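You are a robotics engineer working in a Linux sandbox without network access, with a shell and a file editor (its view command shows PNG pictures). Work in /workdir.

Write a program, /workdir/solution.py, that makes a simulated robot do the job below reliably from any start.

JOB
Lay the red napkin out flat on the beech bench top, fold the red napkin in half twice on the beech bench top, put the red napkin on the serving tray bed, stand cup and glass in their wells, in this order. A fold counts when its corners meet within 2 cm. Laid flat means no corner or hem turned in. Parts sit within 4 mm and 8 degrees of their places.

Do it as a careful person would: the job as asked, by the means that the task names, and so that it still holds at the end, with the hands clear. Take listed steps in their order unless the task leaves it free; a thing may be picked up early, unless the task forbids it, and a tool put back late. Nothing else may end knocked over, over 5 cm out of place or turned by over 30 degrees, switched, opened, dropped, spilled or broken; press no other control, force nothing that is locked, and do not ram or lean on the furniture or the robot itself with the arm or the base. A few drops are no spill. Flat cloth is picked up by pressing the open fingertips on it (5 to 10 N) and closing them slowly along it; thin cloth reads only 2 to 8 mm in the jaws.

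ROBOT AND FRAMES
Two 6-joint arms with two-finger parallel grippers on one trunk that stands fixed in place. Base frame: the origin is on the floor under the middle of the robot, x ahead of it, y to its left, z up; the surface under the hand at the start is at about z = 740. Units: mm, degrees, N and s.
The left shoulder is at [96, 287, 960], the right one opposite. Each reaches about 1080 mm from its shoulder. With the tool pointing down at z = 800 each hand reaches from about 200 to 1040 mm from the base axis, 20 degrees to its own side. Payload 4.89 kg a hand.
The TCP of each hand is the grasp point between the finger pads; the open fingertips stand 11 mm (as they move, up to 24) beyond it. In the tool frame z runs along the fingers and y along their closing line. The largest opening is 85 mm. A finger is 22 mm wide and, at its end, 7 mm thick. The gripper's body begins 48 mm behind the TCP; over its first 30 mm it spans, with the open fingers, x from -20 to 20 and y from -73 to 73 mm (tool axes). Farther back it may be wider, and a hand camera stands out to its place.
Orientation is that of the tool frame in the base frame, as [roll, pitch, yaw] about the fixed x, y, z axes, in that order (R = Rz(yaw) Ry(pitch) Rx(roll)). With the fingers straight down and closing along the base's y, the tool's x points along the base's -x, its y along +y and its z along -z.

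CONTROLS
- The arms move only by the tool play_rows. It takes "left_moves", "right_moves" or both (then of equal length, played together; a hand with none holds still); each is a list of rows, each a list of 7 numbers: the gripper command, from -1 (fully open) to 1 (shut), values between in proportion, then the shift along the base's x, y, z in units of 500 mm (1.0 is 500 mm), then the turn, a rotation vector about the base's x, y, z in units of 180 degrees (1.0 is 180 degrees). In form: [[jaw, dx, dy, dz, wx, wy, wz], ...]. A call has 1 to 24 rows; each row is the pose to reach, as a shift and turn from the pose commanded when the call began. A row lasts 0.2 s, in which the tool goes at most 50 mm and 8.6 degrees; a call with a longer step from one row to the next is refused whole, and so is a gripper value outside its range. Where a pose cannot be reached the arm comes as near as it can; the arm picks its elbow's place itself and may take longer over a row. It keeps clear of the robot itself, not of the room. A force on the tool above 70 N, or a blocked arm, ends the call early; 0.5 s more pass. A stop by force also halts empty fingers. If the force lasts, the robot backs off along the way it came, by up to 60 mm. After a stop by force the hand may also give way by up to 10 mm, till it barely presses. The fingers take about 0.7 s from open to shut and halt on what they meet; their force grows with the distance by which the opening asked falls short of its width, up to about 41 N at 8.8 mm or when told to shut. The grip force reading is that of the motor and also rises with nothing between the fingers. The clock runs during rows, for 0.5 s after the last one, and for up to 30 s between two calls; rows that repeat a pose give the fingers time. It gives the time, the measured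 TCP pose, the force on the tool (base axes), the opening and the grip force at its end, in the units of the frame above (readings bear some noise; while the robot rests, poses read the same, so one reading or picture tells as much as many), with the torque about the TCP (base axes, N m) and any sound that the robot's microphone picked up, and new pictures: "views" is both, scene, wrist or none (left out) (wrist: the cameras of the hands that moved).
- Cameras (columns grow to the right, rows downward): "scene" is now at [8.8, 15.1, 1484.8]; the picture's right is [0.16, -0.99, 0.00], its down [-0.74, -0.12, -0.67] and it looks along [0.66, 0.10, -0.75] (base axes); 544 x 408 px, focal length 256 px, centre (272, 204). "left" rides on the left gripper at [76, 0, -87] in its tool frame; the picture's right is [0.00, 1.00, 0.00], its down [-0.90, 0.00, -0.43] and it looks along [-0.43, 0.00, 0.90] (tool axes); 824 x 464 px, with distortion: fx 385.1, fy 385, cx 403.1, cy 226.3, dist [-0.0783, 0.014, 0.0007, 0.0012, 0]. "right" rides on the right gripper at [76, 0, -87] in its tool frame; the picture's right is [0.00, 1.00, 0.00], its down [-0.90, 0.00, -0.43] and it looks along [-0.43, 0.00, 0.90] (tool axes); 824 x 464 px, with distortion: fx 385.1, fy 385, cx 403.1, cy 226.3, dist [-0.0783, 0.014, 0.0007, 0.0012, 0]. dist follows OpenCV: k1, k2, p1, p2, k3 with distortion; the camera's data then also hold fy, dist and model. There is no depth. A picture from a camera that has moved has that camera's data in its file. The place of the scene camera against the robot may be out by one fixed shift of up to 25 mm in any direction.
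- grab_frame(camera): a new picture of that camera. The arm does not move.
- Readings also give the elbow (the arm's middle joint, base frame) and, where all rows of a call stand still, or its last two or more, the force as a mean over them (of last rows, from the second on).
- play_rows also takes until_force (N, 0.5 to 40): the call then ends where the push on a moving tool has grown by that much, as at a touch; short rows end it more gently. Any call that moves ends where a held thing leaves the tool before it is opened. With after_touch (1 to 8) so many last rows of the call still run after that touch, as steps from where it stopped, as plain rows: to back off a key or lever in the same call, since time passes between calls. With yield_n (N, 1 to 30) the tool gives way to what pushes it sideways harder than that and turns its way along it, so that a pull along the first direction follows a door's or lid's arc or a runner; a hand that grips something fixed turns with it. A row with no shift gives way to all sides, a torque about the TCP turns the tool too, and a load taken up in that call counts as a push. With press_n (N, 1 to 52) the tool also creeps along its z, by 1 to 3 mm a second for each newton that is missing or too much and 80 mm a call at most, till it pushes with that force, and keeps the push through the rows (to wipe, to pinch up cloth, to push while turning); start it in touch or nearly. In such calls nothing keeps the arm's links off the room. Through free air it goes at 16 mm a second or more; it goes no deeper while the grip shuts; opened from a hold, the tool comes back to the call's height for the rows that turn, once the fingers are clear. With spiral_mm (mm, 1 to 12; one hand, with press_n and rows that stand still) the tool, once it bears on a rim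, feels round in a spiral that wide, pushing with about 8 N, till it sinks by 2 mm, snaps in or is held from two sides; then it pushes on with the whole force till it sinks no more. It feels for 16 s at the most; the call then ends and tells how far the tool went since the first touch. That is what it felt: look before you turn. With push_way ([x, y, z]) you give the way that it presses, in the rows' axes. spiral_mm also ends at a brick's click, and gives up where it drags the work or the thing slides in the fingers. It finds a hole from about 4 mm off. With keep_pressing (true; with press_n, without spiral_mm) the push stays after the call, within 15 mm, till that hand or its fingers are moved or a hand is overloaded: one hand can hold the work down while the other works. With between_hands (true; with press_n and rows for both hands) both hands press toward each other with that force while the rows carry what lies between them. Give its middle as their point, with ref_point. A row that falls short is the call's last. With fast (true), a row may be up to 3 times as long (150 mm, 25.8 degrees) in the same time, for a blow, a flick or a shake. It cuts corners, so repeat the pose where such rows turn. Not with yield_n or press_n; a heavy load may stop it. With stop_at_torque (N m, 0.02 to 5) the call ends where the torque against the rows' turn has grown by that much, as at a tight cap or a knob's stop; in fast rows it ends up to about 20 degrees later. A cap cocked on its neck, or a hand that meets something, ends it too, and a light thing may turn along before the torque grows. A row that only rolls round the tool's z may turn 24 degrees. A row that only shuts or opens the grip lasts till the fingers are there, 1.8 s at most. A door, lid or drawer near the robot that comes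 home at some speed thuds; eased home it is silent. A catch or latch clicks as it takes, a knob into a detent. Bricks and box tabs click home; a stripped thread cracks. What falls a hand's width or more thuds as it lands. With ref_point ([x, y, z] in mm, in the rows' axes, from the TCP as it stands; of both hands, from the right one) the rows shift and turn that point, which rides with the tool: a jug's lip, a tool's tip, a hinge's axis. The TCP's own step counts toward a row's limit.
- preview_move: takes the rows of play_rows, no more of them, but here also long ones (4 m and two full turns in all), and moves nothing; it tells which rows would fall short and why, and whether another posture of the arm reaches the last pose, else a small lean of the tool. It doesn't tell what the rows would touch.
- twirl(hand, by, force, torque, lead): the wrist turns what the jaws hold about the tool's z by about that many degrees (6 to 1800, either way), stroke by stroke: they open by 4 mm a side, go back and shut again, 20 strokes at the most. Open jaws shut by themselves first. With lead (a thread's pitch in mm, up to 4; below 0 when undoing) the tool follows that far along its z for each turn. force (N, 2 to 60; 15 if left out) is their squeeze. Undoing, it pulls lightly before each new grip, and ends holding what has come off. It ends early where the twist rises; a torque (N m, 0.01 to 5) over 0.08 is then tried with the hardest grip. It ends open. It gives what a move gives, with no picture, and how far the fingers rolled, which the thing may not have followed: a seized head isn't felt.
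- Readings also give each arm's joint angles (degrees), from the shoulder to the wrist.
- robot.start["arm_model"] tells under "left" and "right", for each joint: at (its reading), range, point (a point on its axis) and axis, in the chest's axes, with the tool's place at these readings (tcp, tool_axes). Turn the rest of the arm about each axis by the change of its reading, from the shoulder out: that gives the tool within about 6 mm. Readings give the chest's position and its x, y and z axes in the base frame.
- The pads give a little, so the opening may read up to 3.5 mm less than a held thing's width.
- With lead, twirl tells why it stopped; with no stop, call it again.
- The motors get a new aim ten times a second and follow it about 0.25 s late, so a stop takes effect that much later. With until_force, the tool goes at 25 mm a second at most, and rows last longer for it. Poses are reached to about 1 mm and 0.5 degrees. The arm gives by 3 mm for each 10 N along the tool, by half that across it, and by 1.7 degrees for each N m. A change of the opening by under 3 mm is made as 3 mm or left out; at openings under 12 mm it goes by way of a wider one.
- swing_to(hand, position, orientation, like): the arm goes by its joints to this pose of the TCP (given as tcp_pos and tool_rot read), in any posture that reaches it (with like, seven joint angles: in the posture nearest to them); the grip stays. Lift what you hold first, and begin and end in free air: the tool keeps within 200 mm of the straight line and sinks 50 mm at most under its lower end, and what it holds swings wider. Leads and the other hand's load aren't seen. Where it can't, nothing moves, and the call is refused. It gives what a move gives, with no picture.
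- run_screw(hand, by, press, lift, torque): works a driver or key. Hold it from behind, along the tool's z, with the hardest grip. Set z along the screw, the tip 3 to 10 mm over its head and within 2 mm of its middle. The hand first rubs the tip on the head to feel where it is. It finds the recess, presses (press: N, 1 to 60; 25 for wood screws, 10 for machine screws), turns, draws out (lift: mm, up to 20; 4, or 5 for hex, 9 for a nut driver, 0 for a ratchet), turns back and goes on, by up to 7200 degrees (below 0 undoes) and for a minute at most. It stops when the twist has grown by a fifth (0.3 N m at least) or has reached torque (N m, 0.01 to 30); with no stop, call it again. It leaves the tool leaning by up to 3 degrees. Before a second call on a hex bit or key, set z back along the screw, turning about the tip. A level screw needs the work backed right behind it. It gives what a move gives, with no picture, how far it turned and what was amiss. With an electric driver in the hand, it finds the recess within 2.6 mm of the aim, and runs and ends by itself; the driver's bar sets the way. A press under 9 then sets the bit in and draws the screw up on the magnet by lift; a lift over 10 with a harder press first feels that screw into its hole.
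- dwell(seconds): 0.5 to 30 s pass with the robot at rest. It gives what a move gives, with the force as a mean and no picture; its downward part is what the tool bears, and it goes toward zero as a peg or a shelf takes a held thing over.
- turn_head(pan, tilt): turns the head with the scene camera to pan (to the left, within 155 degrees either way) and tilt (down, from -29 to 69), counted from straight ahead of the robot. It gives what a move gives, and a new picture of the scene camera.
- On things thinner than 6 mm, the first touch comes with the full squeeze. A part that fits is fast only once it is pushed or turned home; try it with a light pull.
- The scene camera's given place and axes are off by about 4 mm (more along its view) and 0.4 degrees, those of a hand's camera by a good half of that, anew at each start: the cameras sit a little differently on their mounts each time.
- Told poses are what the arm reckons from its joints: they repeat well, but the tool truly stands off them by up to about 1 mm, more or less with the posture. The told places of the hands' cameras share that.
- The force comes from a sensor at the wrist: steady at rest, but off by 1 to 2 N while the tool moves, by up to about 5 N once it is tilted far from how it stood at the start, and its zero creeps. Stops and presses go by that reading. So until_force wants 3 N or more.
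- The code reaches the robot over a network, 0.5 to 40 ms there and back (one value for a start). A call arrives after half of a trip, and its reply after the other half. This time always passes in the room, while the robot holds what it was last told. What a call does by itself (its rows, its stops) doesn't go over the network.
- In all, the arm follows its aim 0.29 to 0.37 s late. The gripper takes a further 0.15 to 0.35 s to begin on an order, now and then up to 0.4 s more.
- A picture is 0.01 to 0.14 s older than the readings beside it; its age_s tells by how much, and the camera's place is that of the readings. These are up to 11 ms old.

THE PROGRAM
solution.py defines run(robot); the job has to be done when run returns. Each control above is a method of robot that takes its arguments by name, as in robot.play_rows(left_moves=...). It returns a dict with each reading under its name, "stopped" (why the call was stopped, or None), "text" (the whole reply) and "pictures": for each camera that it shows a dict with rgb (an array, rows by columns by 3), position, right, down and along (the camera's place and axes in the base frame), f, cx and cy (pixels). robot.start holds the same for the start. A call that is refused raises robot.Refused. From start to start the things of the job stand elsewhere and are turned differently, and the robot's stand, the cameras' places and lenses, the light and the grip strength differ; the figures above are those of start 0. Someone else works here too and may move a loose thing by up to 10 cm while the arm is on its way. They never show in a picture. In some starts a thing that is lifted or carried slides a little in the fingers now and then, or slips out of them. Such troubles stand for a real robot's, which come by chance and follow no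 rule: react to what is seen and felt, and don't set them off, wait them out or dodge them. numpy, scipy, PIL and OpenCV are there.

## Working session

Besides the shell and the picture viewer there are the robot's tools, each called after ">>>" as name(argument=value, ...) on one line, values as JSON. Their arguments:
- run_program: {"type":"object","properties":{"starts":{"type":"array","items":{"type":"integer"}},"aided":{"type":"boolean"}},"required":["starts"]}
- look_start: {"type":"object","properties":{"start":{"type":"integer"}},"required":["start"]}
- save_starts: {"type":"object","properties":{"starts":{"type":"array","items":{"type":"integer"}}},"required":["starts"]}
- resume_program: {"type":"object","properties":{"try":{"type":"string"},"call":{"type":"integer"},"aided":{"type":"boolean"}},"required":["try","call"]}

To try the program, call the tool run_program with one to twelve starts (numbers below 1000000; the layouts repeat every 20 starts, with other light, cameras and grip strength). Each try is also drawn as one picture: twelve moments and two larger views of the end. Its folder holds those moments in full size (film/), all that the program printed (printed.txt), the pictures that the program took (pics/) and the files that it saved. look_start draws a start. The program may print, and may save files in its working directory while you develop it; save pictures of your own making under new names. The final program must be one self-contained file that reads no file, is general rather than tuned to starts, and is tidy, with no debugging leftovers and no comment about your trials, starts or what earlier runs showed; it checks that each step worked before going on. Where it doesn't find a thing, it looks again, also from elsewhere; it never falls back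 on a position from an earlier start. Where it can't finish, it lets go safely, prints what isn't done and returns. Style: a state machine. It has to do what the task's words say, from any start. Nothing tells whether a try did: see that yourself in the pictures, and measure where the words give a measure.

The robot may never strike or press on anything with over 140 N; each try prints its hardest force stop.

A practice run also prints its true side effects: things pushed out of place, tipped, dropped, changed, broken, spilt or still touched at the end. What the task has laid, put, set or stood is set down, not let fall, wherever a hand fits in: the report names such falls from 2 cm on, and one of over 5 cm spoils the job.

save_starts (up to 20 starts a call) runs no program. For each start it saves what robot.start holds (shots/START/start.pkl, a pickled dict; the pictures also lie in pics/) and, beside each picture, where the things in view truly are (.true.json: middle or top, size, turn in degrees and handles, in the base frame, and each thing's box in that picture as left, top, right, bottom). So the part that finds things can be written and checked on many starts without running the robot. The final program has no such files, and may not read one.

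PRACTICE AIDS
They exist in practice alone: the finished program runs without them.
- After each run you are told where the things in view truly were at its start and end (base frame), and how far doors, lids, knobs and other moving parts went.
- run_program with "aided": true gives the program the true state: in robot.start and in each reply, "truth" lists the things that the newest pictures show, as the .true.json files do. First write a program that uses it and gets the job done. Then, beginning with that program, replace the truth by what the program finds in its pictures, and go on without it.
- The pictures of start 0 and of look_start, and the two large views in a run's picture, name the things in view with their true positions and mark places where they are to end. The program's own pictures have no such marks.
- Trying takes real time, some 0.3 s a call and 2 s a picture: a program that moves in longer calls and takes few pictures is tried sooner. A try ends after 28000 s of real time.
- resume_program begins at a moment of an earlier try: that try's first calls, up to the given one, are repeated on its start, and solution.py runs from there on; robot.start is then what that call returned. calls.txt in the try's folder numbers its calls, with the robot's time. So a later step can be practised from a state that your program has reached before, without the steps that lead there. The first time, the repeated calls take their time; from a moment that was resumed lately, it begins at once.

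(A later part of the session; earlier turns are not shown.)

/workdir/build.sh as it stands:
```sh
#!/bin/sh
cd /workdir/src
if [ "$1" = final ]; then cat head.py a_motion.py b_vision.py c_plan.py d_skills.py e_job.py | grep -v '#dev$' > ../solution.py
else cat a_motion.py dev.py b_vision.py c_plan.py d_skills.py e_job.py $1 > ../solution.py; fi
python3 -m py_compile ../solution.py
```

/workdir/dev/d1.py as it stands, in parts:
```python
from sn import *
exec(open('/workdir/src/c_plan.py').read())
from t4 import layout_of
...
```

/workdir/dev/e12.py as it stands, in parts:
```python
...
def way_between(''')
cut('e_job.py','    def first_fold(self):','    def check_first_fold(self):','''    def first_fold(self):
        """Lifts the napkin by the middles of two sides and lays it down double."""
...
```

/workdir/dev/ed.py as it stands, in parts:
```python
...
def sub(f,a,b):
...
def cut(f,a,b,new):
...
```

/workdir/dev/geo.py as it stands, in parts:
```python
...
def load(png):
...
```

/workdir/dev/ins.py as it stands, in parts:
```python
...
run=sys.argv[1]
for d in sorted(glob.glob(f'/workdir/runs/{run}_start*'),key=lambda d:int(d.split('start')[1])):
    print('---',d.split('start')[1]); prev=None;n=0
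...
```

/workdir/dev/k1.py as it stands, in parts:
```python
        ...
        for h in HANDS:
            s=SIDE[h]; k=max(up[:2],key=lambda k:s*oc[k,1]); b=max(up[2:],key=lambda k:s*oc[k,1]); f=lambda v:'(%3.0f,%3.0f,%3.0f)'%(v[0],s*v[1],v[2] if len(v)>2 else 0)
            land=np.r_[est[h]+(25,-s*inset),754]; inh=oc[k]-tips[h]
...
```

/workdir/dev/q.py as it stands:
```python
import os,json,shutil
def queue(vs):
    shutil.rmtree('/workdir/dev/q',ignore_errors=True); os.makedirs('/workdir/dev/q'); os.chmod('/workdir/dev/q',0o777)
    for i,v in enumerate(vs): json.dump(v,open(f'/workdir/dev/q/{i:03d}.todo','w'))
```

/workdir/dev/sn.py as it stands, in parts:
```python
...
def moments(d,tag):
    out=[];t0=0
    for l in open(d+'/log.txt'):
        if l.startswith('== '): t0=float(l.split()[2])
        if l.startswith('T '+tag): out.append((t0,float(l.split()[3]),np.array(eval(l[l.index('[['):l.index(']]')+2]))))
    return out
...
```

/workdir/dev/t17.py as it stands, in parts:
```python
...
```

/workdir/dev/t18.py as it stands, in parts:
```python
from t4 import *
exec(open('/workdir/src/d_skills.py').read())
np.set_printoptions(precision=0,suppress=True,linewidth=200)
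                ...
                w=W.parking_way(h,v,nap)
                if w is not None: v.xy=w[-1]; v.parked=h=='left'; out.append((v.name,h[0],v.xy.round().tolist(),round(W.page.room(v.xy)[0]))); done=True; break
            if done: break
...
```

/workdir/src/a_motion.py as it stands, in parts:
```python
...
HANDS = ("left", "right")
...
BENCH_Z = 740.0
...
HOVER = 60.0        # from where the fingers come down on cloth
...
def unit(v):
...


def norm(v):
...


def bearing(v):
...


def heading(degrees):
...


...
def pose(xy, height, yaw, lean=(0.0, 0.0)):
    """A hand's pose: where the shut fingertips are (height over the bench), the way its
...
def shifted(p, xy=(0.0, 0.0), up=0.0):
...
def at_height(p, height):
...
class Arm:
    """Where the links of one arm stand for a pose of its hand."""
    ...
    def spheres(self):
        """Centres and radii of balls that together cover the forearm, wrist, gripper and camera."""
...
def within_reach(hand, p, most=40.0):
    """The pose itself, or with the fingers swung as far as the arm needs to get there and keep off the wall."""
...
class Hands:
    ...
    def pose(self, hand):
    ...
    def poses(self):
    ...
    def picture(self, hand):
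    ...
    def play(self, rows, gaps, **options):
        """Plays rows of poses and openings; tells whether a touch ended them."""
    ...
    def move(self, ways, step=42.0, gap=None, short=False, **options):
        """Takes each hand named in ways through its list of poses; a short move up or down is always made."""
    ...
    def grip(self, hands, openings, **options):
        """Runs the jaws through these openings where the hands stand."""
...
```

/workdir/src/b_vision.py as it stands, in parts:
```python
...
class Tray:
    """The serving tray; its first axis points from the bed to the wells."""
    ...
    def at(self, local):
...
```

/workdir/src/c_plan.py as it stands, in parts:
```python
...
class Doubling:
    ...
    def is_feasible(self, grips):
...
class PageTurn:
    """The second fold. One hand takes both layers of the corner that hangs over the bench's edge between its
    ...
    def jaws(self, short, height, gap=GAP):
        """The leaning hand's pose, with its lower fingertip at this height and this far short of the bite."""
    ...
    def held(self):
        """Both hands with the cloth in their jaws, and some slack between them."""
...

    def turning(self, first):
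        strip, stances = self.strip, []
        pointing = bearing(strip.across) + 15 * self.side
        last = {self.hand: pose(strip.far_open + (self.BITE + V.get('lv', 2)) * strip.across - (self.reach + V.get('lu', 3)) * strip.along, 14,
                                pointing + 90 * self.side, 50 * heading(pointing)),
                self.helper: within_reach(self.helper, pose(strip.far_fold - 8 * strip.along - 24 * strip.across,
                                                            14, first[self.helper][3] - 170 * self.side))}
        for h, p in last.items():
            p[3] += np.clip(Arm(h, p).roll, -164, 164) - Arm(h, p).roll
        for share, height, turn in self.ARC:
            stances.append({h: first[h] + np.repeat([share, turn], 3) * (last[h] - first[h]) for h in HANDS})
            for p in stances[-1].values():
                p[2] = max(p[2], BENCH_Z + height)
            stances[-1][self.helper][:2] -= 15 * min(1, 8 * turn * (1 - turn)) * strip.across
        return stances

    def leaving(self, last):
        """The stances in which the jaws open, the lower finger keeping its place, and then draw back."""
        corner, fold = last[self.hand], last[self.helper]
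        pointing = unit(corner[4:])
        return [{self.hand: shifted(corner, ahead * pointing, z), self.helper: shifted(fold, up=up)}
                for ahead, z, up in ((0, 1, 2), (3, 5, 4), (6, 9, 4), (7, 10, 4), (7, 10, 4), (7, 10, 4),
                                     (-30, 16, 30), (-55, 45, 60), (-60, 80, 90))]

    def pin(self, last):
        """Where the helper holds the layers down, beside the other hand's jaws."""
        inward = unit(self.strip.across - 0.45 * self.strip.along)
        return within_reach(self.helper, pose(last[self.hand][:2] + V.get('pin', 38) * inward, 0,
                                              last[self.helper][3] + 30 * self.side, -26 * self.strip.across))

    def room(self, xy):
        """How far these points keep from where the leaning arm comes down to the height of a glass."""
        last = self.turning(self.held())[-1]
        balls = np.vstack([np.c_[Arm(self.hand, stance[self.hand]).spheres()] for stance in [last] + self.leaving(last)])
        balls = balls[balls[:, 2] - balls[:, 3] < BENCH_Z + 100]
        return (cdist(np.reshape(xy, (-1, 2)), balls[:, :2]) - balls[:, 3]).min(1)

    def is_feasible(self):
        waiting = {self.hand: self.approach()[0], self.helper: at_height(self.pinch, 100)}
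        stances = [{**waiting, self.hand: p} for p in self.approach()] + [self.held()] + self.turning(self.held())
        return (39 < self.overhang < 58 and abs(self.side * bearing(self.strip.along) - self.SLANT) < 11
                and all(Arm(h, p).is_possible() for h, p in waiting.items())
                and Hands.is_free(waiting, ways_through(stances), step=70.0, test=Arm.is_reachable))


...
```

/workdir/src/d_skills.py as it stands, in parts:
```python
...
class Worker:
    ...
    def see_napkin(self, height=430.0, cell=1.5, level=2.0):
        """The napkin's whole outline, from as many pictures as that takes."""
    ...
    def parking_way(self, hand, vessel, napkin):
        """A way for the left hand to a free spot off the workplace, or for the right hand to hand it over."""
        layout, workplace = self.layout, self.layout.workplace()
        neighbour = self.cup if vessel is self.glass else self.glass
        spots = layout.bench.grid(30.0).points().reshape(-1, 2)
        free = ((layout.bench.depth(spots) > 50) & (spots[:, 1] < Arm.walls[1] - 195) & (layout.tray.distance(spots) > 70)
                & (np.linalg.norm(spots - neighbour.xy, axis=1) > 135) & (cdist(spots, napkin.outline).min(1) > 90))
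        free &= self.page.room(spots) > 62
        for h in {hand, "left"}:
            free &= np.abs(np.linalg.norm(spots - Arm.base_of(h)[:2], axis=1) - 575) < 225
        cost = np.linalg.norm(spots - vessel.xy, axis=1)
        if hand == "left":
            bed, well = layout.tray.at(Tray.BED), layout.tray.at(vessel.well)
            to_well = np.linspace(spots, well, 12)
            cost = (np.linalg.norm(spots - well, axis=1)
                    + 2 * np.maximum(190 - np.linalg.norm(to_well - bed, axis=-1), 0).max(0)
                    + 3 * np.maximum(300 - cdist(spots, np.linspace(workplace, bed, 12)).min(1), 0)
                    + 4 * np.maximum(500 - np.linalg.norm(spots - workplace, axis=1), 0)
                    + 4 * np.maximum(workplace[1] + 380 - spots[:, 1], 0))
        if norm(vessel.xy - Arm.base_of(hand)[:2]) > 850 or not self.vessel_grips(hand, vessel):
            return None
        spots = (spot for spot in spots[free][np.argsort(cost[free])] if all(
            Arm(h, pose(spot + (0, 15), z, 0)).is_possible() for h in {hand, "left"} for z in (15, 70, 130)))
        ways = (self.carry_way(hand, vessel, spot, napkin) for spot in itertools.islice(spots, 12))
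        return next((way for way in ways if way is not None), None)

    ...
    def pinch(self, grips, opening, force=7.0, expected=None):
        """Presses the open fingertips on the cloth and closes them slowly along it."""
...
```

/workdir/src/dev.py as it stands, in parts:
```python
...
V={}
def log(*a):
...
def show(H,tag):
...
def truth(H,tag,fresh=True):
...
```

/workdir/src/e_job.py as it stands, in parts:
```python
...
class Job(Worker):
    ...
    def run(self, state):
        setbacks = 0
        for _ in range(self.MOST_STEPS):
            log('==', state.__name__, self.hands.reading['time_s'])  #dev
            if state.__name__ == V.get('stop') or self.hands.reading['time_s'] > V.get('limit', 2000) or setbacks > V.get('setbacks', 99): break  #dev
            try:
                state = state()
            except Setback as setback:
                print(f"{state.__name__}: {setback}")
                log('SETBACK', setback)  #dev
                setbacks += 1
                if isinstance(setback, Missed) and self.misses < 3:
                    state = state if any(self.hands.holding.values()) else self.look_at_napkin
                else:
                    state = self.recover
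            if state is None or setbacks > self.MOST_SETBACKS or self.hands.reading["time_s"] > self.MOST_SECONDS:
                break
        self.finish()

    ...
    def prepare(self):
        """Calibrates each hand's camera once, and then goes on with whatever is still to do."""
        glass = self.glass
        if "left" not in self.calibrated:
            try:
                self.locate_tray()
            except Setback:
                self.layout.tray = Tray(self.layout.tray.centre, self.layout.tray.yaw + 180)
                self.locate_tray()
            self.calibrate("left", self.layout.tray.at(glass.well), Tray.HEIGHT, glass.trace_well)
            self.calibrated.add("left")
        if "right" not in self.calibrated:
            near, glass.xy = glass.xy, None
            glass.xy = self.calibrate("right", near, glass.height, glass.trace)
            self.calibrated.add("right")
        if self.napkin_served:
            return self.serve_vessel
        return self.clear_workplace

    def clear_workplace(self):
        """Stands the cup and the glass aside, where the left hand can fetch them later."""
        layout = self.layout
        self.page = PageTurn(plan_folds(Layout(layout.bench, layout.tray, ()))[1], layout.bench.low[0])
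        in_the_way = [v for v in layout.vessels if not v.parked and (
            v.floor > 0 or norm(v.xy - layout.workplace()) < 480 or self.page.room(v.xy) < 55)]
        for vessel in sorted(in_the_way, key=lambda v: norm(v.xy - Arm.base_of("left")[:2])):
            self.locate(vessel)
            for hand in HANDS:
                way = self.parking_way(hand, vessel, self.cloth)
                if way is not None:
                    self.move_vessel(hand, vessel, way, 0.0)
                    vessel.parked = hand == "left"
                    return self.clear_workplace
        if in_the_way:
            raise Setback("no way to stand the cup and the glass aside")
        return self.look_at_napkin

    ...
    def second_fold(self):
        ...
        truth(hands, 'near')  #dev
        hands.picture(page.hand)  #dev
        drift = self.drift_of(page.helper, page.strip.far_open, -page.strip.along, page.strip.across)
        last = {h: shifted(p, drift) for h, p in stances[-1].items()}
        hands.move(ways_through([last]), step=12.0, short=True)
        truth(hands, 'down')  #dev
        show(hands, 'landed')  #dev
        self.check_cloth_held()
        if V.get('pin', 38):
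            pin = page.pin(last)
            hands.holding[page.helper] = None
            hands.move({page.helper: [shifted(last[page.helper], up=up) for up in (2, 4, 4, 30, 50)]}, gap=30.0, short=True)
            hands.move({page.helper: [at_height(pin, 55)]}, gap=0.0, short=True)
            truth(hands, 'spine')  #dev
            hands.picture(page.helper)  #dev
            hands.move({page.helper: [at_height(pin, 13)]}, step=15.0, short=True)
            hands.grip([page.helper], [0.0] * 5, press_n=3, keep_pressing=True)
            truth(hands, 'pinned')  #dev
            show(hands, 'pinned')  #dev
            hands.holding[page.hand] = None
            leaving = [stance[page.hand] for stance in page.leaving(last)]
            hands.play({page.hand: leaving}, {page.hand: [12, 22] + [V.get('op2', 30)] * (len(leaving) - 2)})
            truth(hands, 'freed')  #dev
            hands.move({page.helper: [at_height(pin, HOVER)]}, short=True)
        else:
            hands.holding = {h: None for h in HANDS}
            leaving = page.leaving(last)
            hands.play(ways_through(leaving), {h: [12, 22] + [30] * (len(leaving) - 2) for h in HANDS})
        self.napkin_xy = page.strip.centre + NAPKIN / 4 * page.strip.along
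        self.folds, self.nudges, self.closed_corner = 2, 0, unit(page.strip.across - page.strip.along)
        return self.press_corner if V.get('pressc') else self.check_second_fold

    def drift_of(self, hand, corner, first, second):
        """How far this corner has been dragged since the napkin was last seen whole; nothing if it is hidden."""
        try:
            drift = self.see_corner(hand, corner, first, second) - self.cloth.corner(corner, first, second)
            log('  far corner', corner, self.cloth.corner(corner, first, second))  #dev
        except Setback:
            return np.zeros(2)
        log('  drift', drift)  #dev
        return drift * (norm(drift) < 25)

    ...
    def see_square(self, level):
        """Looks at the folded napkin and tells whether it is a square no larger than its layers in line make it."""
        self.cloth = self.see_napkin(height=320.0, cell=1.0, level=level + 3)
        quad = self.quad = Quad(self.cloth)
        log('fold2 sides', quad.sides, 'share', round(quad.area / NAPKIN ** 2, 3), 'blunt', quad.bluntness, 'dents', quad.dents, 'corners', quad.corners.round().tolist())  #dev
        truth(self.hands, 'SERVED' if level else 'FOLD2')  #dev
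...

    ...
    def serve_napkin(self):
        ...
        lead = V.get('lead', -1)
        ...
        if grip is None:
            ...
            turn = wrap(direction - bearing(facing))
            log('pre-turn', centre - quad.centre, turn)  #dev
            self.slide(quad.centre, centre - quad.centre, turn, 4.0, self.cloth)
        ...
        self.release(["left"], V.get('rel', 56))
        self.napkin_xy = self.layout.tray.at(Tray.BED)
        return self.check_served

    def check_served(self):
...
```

```bash
cd /workdir/dev; python3 - <<'E'
from ed import *
cut('c_plan.py','    def turning(self, first):','    def is_feasible(self):\n        waiting','''    def turning(self, first):
        strip, stances = self.strip, []
        pointing = bearing(strip.across) + 15 * self.side
        corner = strip.far_open + (self.BITE + V.get('lv', 2)) * strip.across - (self.reach + V.get('lu', 3)) * strip.along
        fold = strip.far_fold - V.get('hu', 16) * strip.along - V.get('hv', 27) * strip.across
        last = {self.hand: pose(corner, 14, pointing + 90 * self.side, V.get('ll', 42) * heading(pointing)),
                self.helper: within_reach(self.helper, pose(
                    fold, 14, first[self.helper][3] - 175 * self.side, -V.get('hl', 30) * strip.across))}
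        for h, p in last.items():
            p[3] += np.clip(Arm(h, p).roll, -164, 164) - Arm(h, p).roll
        for share, height, turn in self.ARC:
            stances.append({h: first[h] + np.repeat([share, turn], 3) * (last[h] - first[h]) for h in HANDS})
            for p in stances[-1].values():
                p[2] = max(p[2], BENCH_Z + height)
            stances[-1][self.helper][:2] -= 15 * min(1, 8 * turn * (1 - turn)) * strip.across
        return stances

    @classmethod
    def leaving(cls, p):
        """The poses in which a leaning hand opens, its lower finger keeping its place, and then draws back."""
        pointing, (c, s) = unit(p[4:]), heading(norm(p[4:]))
        return [shifted(p, (aside * c - back) * pointing, aside * s + up) for _, aside, back, up in cls.OPENING]

    def pin(self, last):
        """Where the helper holds the layers down, beside the other hand's jaws."""
        inward = unit(self.strip.across - 0.45 * self.strip.along)
        return within_reach(self.helper, pose(last[self.hand][:2] + V.get('pin', 38) * inward, 0,
                                              self.pinch[3] - 140 * self.side, -26 * self.strip.across))

    def room(self, xy, height):
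        """How far these points keep from where the leaning arm comes down to this height."""
        last = self.turning(self.held())[-1][self.hand]
        balls = np.vstack([np.c_[Arm(self.hand, p).spheres()] for p in self.leaving(last)])
        balls = balls[balls[:, 2] - balls[:, 3] < BENCH_Z + height + 12]
        return (cdist(np.reshape(xy, (-1, 2)), balls[:, :2]) - balls[:, 3]).min(1)

''')
sub('c_plan.py','''    ARC = (''','''    OPENING = ((12, 1, 0, 0), (22, 6, 0, 0), (30, 11, 0, 0), (30, 13, 0, 0), (30, 13, 0, 0), (30, 13, 0, 0),
               (30, 13, 38, 6), (30, 13, 63, 35), (30, 13, 68, 70))     # opening, aside, back, up
    ARC = (''')
sub('d_skills.py','self.page.room(spots) > 62','self.page.room(spots, vessel.height) > 62')
sub('e_job.py','self.page.room(v.xy) < 55','self.page.room(v.xy, v.height) < 55')
cut('e_job.py',"        if V.get('pin', 38):\n","        self.napkin_xy = page.strip.centre",'''        if V.get('pin', 38):
            pin = page.pin(last)
            self.slip_off({page.helper: last[page.helper]})
            hands.move({page.helper: [at_height(pin, 55)]}, gap=0.0, short=True)
            truth(hands, 'spine')  #dev
            hands.move({page.helper: [at_height(pin, 11)]}, step=15.0, short=True)
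            hands.grip([page.helper], [0.0] * 6, press_n=3, keep_pressing=True)
            truth(hands, 'pinned')  #dev
            show(hands, 'pinned')  #dev
            self.slip_off({page.hand: last[page.hand]})
            truth(hands, 'freed')  #dev
            hands.picture(page.helper)  #dev
            hands.move({page.helper: [at_height(pin, HOVER)]}, short=True)
        else:
            self.slip_off(last)
''')
sub('e_job.py','''    def drift_of(self''','''    def slip_off(self, poses):
        self.hands.holding.update({h: None for h in poses})
        self.hands.play({h: PageTurn.leaving(p) for h, p in poses.items()},
                        {h: [row[0] for row in PageTurn.OPENING] for h in poses})

    def drift_of(self''')
sub('e_job.py','''        self.napkin_xy = self.layout.tray.at(Tray.BED)
        return self.check_served
''','''        if V.get('flat'):
            truth(hands, 'released')  #dev
            hands.picture('left')  #dev
            spot = shifted(way[-1], V.get('flatx', 8) * lead * self.closed_corner)
            hands.move({"left": [at_height(spot, 60)] * 3}, gap=0.0, short=True)
            hands.move({"left": [at_height(spot, 14)]}, step=10.0, short=True)
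            hands.grip(["left"], [0.0] * 7, press_n=V['flat'])
            truth(hands, 'flattened')  #dev
            hands.move({"left": [at_height(spot, HOVER)]}, short=True)
        self.napkin_xy = self.layout.tray.at(Tray.BED)
        return self.check_served
''')
sub('e_job.py','''        if "left" not in self.calibrated:
''','''        recall(self)  #dev
        if "left" not in self.calibrated:
''')
sub('e_job.py','''            self.calibrated.add("right")
''','''            self.calibrated.add("right")
            remember(self)  #dev
''')
sub('e_job.py',"see_napkin(height=320.0","see_napkin(height=360.0")
open('dev.py','a').write('''def _key(J): return '/workdir/dev/mounts/'+'_'.join(str(round(float(x),2)) for x in list(J.hands.robot.start['left_tcp_pos'])+list(J.hands.robot.start['pictures']['left']['position'])+[J.hands.robot.start['pictures']['left']['f']])+'.json'
def remember(J): json.dump({h:m.tolist() for h,m in J.hands.mounting.items()},open(_key(J),'w'))
def recall(J):
    if V.get('recall') and not J.calibrated and os.path.exists(_key(J)):
        J.hands.mounting={h:np.array(m) for h,m in json.load(open(_key(J))).items()}; J.calibrated=set(HANDS); log('recalled')
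''')
E
mkdir -p mounts; chmod 777 mounts; sed -i 's/W.page.room(v.xy)/W.page.room(v.xy,v.height)/' t18.py; python3 t18.py; python3 t17.py | grep clear; cat t14.py | head -30
```

```text
0 [763. 410.] [438. -60.] [('cup', 'l', [575.0, 695.0], 495), ('glass', 'l', [545.0, 545.0], 354)] True 0.1 [0. 0.]
1 [535. 301.] [ 238. -100.] [('cup', 'l', [405.0, 535.0], 372), ('glass', 'l', [615.0, 565.0], 431)] True 0.1 [0. 0.]
2 [621. 603.] [388. -60.] [('cup', 'l', [855.0, 485.0], 369), ('glass', 'l', [825.0, 635.0], 479)] True 0.1 [0. 0.]
3 [659. 323.] [ 338. -100.] [('cup', 'l', [445.0, 465.0], 316), ('glass', 'l', [595.0, 585.0], 423)] True 0.1 [0. 0.]
4 [673. 481.] [388. -60.] [('cup', 'l', [855.0, 395.0], 294), ('glass', 'l', [495.0, 695.0], 500)] True 0.1 [0. 0.]
5 [689. 369.] [338. -60.] [('cup', 'l', [445.0, 465.0], 278), ('glass', 'l', [445.0, 615.0], 422)] True 0.1 [0. 0.]
6 [701. 354.] [338. -60.] [('cup', 'l', [475.0, 485.0], 288), ('glass', 'r', [505.0, -235.0], 289), ('glass', 'l', [445.0, 335.0], 161)] True 0.1 [0. 0.]
7 [549. 585.] [288. -60.] [('cup', 'l', [845.0, 515.0], 444), ('glass', 'l', [785.0, 665.0], 532)] True 0.1 [0. 0.]
8 [596. 158.] [ 238. -180.] [('cup', 'l', [375.0, 255.0], 183), ('glass', 'r', [405.0, -285.0], 219), ('glass', 'l', [465.0, 405.0], 260)] True 0.1 [0. 0.]
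9 [590. 518.] [288. -60.] [('cup', 'l', [845.0, 415.0], 370), ('glass', 'l', [395.0, 295.0], 129)] True 0.1 [0. 0.]
10 [792. 230.] [ 438. -140.] [('cup', 'r', [605.0, -145.0], 123), ('cup', 'l', [725.0, 485.0], 368), ('glass', 'r', [545.0, -205.0], 193), ('glass', 'l', [575.0, 425.0], 308)] True 0.1 [0. 0.]
11 [556. 239.] [ 238. -100.] [('cup', 'l', [405.0, 485.0], 323), ('glass', 'r', [405.0, -295.0], 309), ('glass', 'l', [555.0, 485.0], 337)] True 0.1 [0. 0.]
12 [741. 279.] [ 338. -100.] [('cup', 'l', [445.0, 345.0], 204), ('glass', 'r', [475.0, -255.0], 272), ('glass', 'l', [565.0, 435.0], 271)] True 0.1 [0. 0.]
13 [619. 373.] [288. -60.] [('cup', 'l', [395.0, 565.0], 373), ('glass', 'l', [845.0, 535.0], 456)] True 0.1 [0. 0.]
14 [601. 266.] [ 288. -100.] [('cup', 'l', [425.0, 465.0], 308), ('glass', 'r', [425.0, -285.0], 302), ('glass', 'l', [845.0, 405.0], 390)] True 0.1 [0. 0.]
15 [619. 321.] [288. -60.] [('cup', 'l', [845.0, 475.0], 413), ('glass', 'l', [695.0, 535.0], 376)] True 0.1 [0. 0.]
16 [693. 386.] [388. -60.] [('cup', 'l', [495.0, 585.0], 393), ('glass', 'l', [645.0, 615.0], 413)] True 0.1 [0. 0.]
17 [768. 319.] [ 388. -100.] [('cup', 'l', [495.0, 375.0], 231), ('glass', 'r', [555.0, -195.0], 209), ('glass', 'l', [495.0, 525.0], 373)] True 0.1 [0. 0.]
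18 [567. 234.] [ 288. -120.] [('cup', 'l', [845.0, 305.0], 337), ('glass', 'r', [455.0, -265.0], 259), ('glass', 'l', [785.0, 455.0], 403)] True 0.1 [0. 0.]
19 [775. 490.] [388. -60.] [('cup', 'l', [555.0, 645.0], 442), ('glass', 'l', [495.0, 495.0], 306)] True 0.1 [0. 0.]
5 [646.  75. 754.  43.  29. -31.] [ 707.  -34.  754. -147.  -14.   26.] [ 649.   37.  740. -112.  -12.   23.] clear 10.0 29 36 38 along 28.000000000000004 across -62.0
0 [746.  75. 754.  43.  29. -31.] [ 807.  -34.  754. -147.  -14.   26.] [ 749.   37.  740. -112.  -12.   23.] clear 10.0 29 36 38 along 28.000000000000004 across -62.0
1 [546.  35. 754.  43.  29. -31.] [ 607.  -74.  754. -147.  -14.   26.] [ 549.   -3.  740. -112.  -12.   23.] clear 10.0 29 36 38 along 28.000000000000004 across -62.0
8 [546. -45. 754.  43.  29. -31.] [ 607. -154.  754. -147.  -14.   26.] [ 549.  -83.  740. -112.  -12.   23.] clear 10.0 29 36 38 along 28.000000000000004 across -62.0
10 [746.  -5. 754.  43.  29. -31.] [ 807. -114.  754. -147.  -14.   26.] [ 749.  -43.  740. -112.  -12.   23.] clear 10.0 29 36 38 along 28.000000000000004 across -62.0
12 [646.  35. 754.  43.  29. -31.] [ 707.  -74.  754. -147.  -14.   26.] [ 649.   -3.  740. -112.  -12.   23.] clear 10.0 29 36 38 along 28.000000000000004 across -62.0
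from t4 import *
for s in (map(int,sys.argv[1:]) if sys.argv[1:] else range(20)):
    t0=time.time(); L,th=layout_of(s); Arm.walls=L.bench.high
    d,g=plan_folds(L); c=(g.centre+(g.far_open+g.far_fold)/2)/2; f=-unit(g.across-g.along)
    pg=PageTurn(g,L.bench.low[0]); last=pg.turning(pg.held())[-1]; pin=pg.pin(last)
    gr,w=plan_tow(L,c+92*f,c,130); out=[s,g.hand,'hem',d.hem,'open',g.near_open,'tray',round(L.tray.distance(g.far_open)),'pinclear',round(clearance(**{**last,pg.helper:pin})),'lean',round(norm(last[pg.helper][4:]))]
    if gr is None:
        p,t=tow_start(L,c,bearing(f)); out+=['pre',(p-c).round(),round(wrap(t-bearing(f)))]; gr,w=plan_tow(L,p+100*heading(t),p,130)
    print(*out,'turn',round(w[-1][3]-gr[3]),round(np.abs(np.diff([p[3] for p in w])).sum()),'len',round(np.linalg.norm(np.diff(np.array(w)[:,:2],axis=0),axis=1).sum()),'lean',round(max(norm(p[4:]) for p in w)),'cpu',round(time.time()-t0,1))
```

```bash
cd /workdir/dev; python3 t14.py; sed 's/^from t4 import \*/from t4 import *\nV.update(face="right")/; s/f=-unit/f=unit/' t14.py > t14r.py; python3 t14r.py | cut -c1-150
```

```text
0 left hem [555. -60.] open [438. -60.] tray 97 pinclear 10 lean 30 turn 8 32 len 461 lean 0 cpu 0.1
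1 left hem [ 355. -140.] open [ 238. -100.] tray 51 pinclear 10 lean 30 turn -1 54 len 349 lean 0 cpu 0.1
2 left hem [505. -60.] open [388. -60.] tray 338 pinclear 10 lean 30 turn -17 107 len 758 lean 4 cpu 0.1
3 left hem [ 455. -100.] open [ 338. -100.] tray 50 pinclear 10 lean 30 turn 8 8 len 344 lean 0 cpu 0.1
4 left hem [505. -60.] open [388. -60.] tray 186 pinclear 10 lean 30 turn 45 64 len 593 lean 0 cpu 0.1
5 left hem [455. -60.] open [338. -60.] tray 100 pinclear 10 lean 30 turn -34 92 len 535 lean 0 cpu 0.1
6 left hem [455. -60.] open [338. -60.] tray 128 pinclear 10 lean 30 turn -37 81 len 470 lean 0 cpu 0.1
7 left hem [405. -60.] open [288. -60.] tray 300 pinclear 10 lean 30 turn -7 88 len 697 lean 0 cpu 0.1
8 left hem [ 355. -180.] open [ 238. -180.] tray 43 pinclear 10 lean 30 turn 28 107 len 433 lean 0 cpu 0.1
9 left hem [405. -60.] open [288. -60.] tray 261 pinclear 10 lean 30 turn -6 52 len 571 lean 12 cpu 0.1
10 left hem [ 555. -140.] open [ 438. -140.] tray 43 pinclear 10 lean 30 turn -39 117 len 463 lean 0 cpu 0.1
11 left hem [ 355. -100.] open [ 238. -100.] tray 45 pinclear 10 lean 30 turn -40 112 len 455 lean 0 cpu 0.1
12 left hem [ 455. -100.] open [ 338. -100.] tray 46 pinclear 10 lean 30 turn 15 64 len 435 lean 0 cpu 0.1
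13 left hem [405. -60.] open [288. -60.] tray 64 pinclear 10 lean 30 turn 26 42 len 450 lean 0 cpu 0.1
14 left hem [ 405. -100.] open [ 288. -100.] tray 53 pinclear 10 lean 30 turn 35 90 len 416 lean 0 cpu 0.1
15 left hem [405. -60.] open [288. -60.] tray 75 pinclear 10 lean 30 turn 35 51 len 389 lean 0 cpu 0.1
16 left hem [505. -60.] open [388. -60.] tray 106 pinclear 10 lean 30 turn 8 15 len 425 lean 0 cpu 0.1
17 left hem [ 505. -100.] open [ 388. -100.] tray 55 pinclear 10 lean 30 turn -7 35 len 429 lean 0 cpu 0.1
18 left hem [ 405. -120.] open [ 288. -120.] tray 43 pinclear 10 lean 30 turn 44 54 len 364 lean 0 cpu 0.1
19 left hem [505. -60.] open [388. -60.] tray 219 pinclear 10 lean 30 turn -28 89 len 559 lean 0 cpu 0.1
0 right hem [555. -20.] open [438.  60.] tray 309 pinclear 10 lean 30 turn -26 27 len 435 lean 0 cpu 0.1
1 left hem [ 355. -140.] open [ 238. -100.] tray 51 pinclear 10 lean 30 pre [0. 0.] -170 turn -11 37 len 336 lean 0 cpu 0.7
2 right hem [505.   0.] open [388.  60.] tray 546 pinclear 10 lean 30 turn -51 70 len 707 lean 4 cpu 0.1
3 right hem [ 455. -100.] open [338.  60.] tray 222 pinclear 10 lean 30 turn -26 50 len 318 lean 0 cpu 0.1
4 right hem [505.   0.] open [388.  60.] tray 395 pinclear 10 lean 30 turn 11 82 len 573 lean 0 cpu 0.1
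5 right hem [455. -40.] open [338.  60.] tray 312 pinclear 10 lean 30 turn -68 71 len 499 lean 0 cpu 0.1
6 right hem [455.   0.] open [338.  60.] tray 337 pinclear 10 lean 30 turn -71 71 len 435 lean 0 cpu 0.1
7 right hem [405.   0.] open [288.  60.] tray 504 pinclear 10 lean 30 turn -41 51 len 649 lean 0 cpu 0.1
8 left hem [ 355. -180.] open [ 238. -180.] tray 43 pinclear 10 lean 30 pre [0. 0.] 143 turn 65 87 len 422 lean 0 cpu 0.6
9 right hem [405.   0.] open [288.  60.] tray 461 pinclear 10 lean 30 turn -40 40 len 540 lean 12 cpu 0.1
10 right hem [ 555. -200.] open [438. -20.] tray 251 pinclear 10 lean 30 turn -73 101 len 427 lean 0 cpu 0.2
11 left hem [ 355. -100.] open [ 238. -100.] tray 45 pinclear 10 lean 30 pre [0. 0.] -149 turn -71 94 len 450 lean 0 cpu 0.9
12 right hem [ 455. -100.] open [338.  40.] tray 209 pinclear 10 lean 30 turn -19 125 len 490 lean 0 cpu 0.1
13 right hem [405. -40.] open [288.  60.] tray 273 pinclear 10 lean 30 turn -8 88 len 467 lean 0 cpu 0.1
14 right hem [ 405. -100.] open [288.  20.] tray 243 pinclear 10 lean 30 turn -89 111 len 493 lean 0 cpu 0.1
15 right hem [405. -20.] open [288.  60.] tray 264 pinclear 10 lean 30 turn 1 95 len 417 lean 0 cpu 0.1
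16 right hem [505. -60.] open [388.  60.] tray 302 pinclear 10 lean 30 turn -26 42 len 415 lean 0 cpu 0.1
17 right hem [ 505. -100.] open [388.  60.] tray 227 pinclear 10 lean 30 turn -41 41 len 370 lean 0 cpu 0.1
18 left hem [ 405. -120.] open [ 288. -120.] tray 43 pinclear 10 lean 30 pre [0. 0.] -156 turn 20 64 len 380 lean 0 cpu 0.8
19 right hem [505.   0.] open [388.  60.] tray 431 pinclear 10 lean 30 turn -62 62 len 504 lean 0 cpu 0.1
```

```bash
cd /workdir/dev; cat > fb.py <<'E'
# fb.py run [starts]: corner errors per stage in the strip's own axes (u along, v across, z), relative to L1
import sys,glob,re,numpy as np
from scipy.spatial.distance import pdist
run=sys.argv[1]; TAGS=__import__('os').environ.get('TAGS','down,freed,FOLD2,towgrip,released,SERVED').split(',')
def U(v): return v/np.linalg.norm(v)
for d in sorted(glob.glob(f'/workdir/runs/{run}_start*'),key=lambda d:int(d.split('start')[1])):
    s=d.split('start')[1]
    if len(sys.argv)>2 and s not in sys.argv[2:]: continue
    L=None; quad=None; tow=None
    for l in open(d+'/log.txt'):
        w=l.split()
        if w[0]=='variant': print('---',s,{k:v for k,v in eval(l[8:]).items() if k not in('limit','setbacks','stop','recall','layout','mount','vessels','at')})
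        if w[0]=='SETBACK': print('   !',l[8:90].strip())
        if l.startswith('tow '): tow=float(w[-1])
        if l.startswith('pre-turn'): pre=float(w[-1]); ax=ax@np.array([[np.cos(np.radians(pre)),np.sin(np.radians(pre))],[-np.sin(np.radians(pre)),np.cos(np.radians(pre))]])
        if not l.startswith('T ') or '[[' not in l: continue
        oc=np.array(eval(l[l.index('[['):l.index(']]')+2]),float); tag=w[1]
        if tag=='flat': flat=oc; L=None; first=None; print('  flat t',w[3],'sides',np.linalg.norm(oc[:,:2]-np.roll(oc[:,:2],-1,0),axis=1).round(),'diag',round(np.linalg.norm(oc[0]-oc[2])-np.linalg.norm(oc[1]-oc[3])),'z',oc[:,2]-740,end=' ')
        if tag=='FOLD1':
            f1=oc
            if first is None:
                first=oc; D=np.linalg.norm(oc[:,None]-oc,axis=-1)+999*np.eye(4); mate=D.argmin(1)
                top=[0,1] if mate[0]==3 else [0,3]
                if (oc[top,2]-oc[mate[top],2]).sum()<0: top=list(mate[top])
                print('F1 top-bottom',[(oc[t]-oc[mate[t]]).astype(int).tolist() for t in sorted(top,key=lambda t:oc[t,1])])
        if tag=='corner':
            near,far=sorted(top,key=lambda t:f1[t,0]); L=[mate[far],far,near,mate[near]]
            al=U((f1[far]+f1[mate[far]]-f1[near]-f1[mate[near]])[:2]); ac=np.array([-al[1],al[0]]); ac*=np.sign(ac[0]); ax=np.array([al,ac]); turned=False
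        if tag=='towed':
            c,sn=np.cos(np.radians(tow)),np.sin(np.radians(tow)); ax=ax@np.array([[c,sn],[-sn,c]])
        if tag in TAGS and L is not None:
            o=oc[L[0]]; f=lambda k:'(%3.0f,%3.0f,%3.0f)'%(*(ax@(oc[L[k]]-o)[:2]),oc[L[k],2]-o[2])
            print(f'   {tag:9} z{o[2]-740:3.0f}',f(1),f(2),f(3),'max %.0f xy %.0f'%(pdist(oc).max(),pdist(oc[:,:2]).max()))
E
python3 fb.py 101; cd ..; ./build.sh; cd dev; python3 -c "
from q import queue
B=dict(limit=400,setbacks=3,stop='serve_vessel',recall=1,flat=6)
R=dict(face='right',lead=1,tin=32,top=76)
queue([{**B,**v} for v in [{},{},dict(pin=0),dict(pin=0,tin=22,top=60),dict(tin=22,top=60),dict(tin=22,top=60,ll=46),dict(tin=45,top=85),
 R,R,{**R,'pin':0},{**R,'ll':50},{**R,'ll':50,'tin':24,'top':64}]])"
```

```text
--- 5 {}
  flat t 237.1 sides [356. 350. 353. 347.] diag 8 z [1. 1. 2. 1.] F1 top-bottom [[1, -8, 0], [-1, -8, 2]]
   down      z  1 ( -8, -0,  2) (-17, -2, 38) (-16,  0, 36) max 42 xy 17
   freed     z  1 ( -8,  1,  1) ( -6, -7, 23) ( -7, -4, 23) max 25 xy 9
   FOLD2     z  1 ( -8,  1,  1) (  6, -7, 11) ( -5, -8, 11) max 19 xy 16
   towgrip   z 17 ( -5,  6,  3) ( 13,  2,  1) (  1, -3, 16) max 20 xy 19
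   SERVED    z 19 ( -4,  2,  5) ( 17, -6,  7) (  5, -9, 20) max 23 xy 22
```

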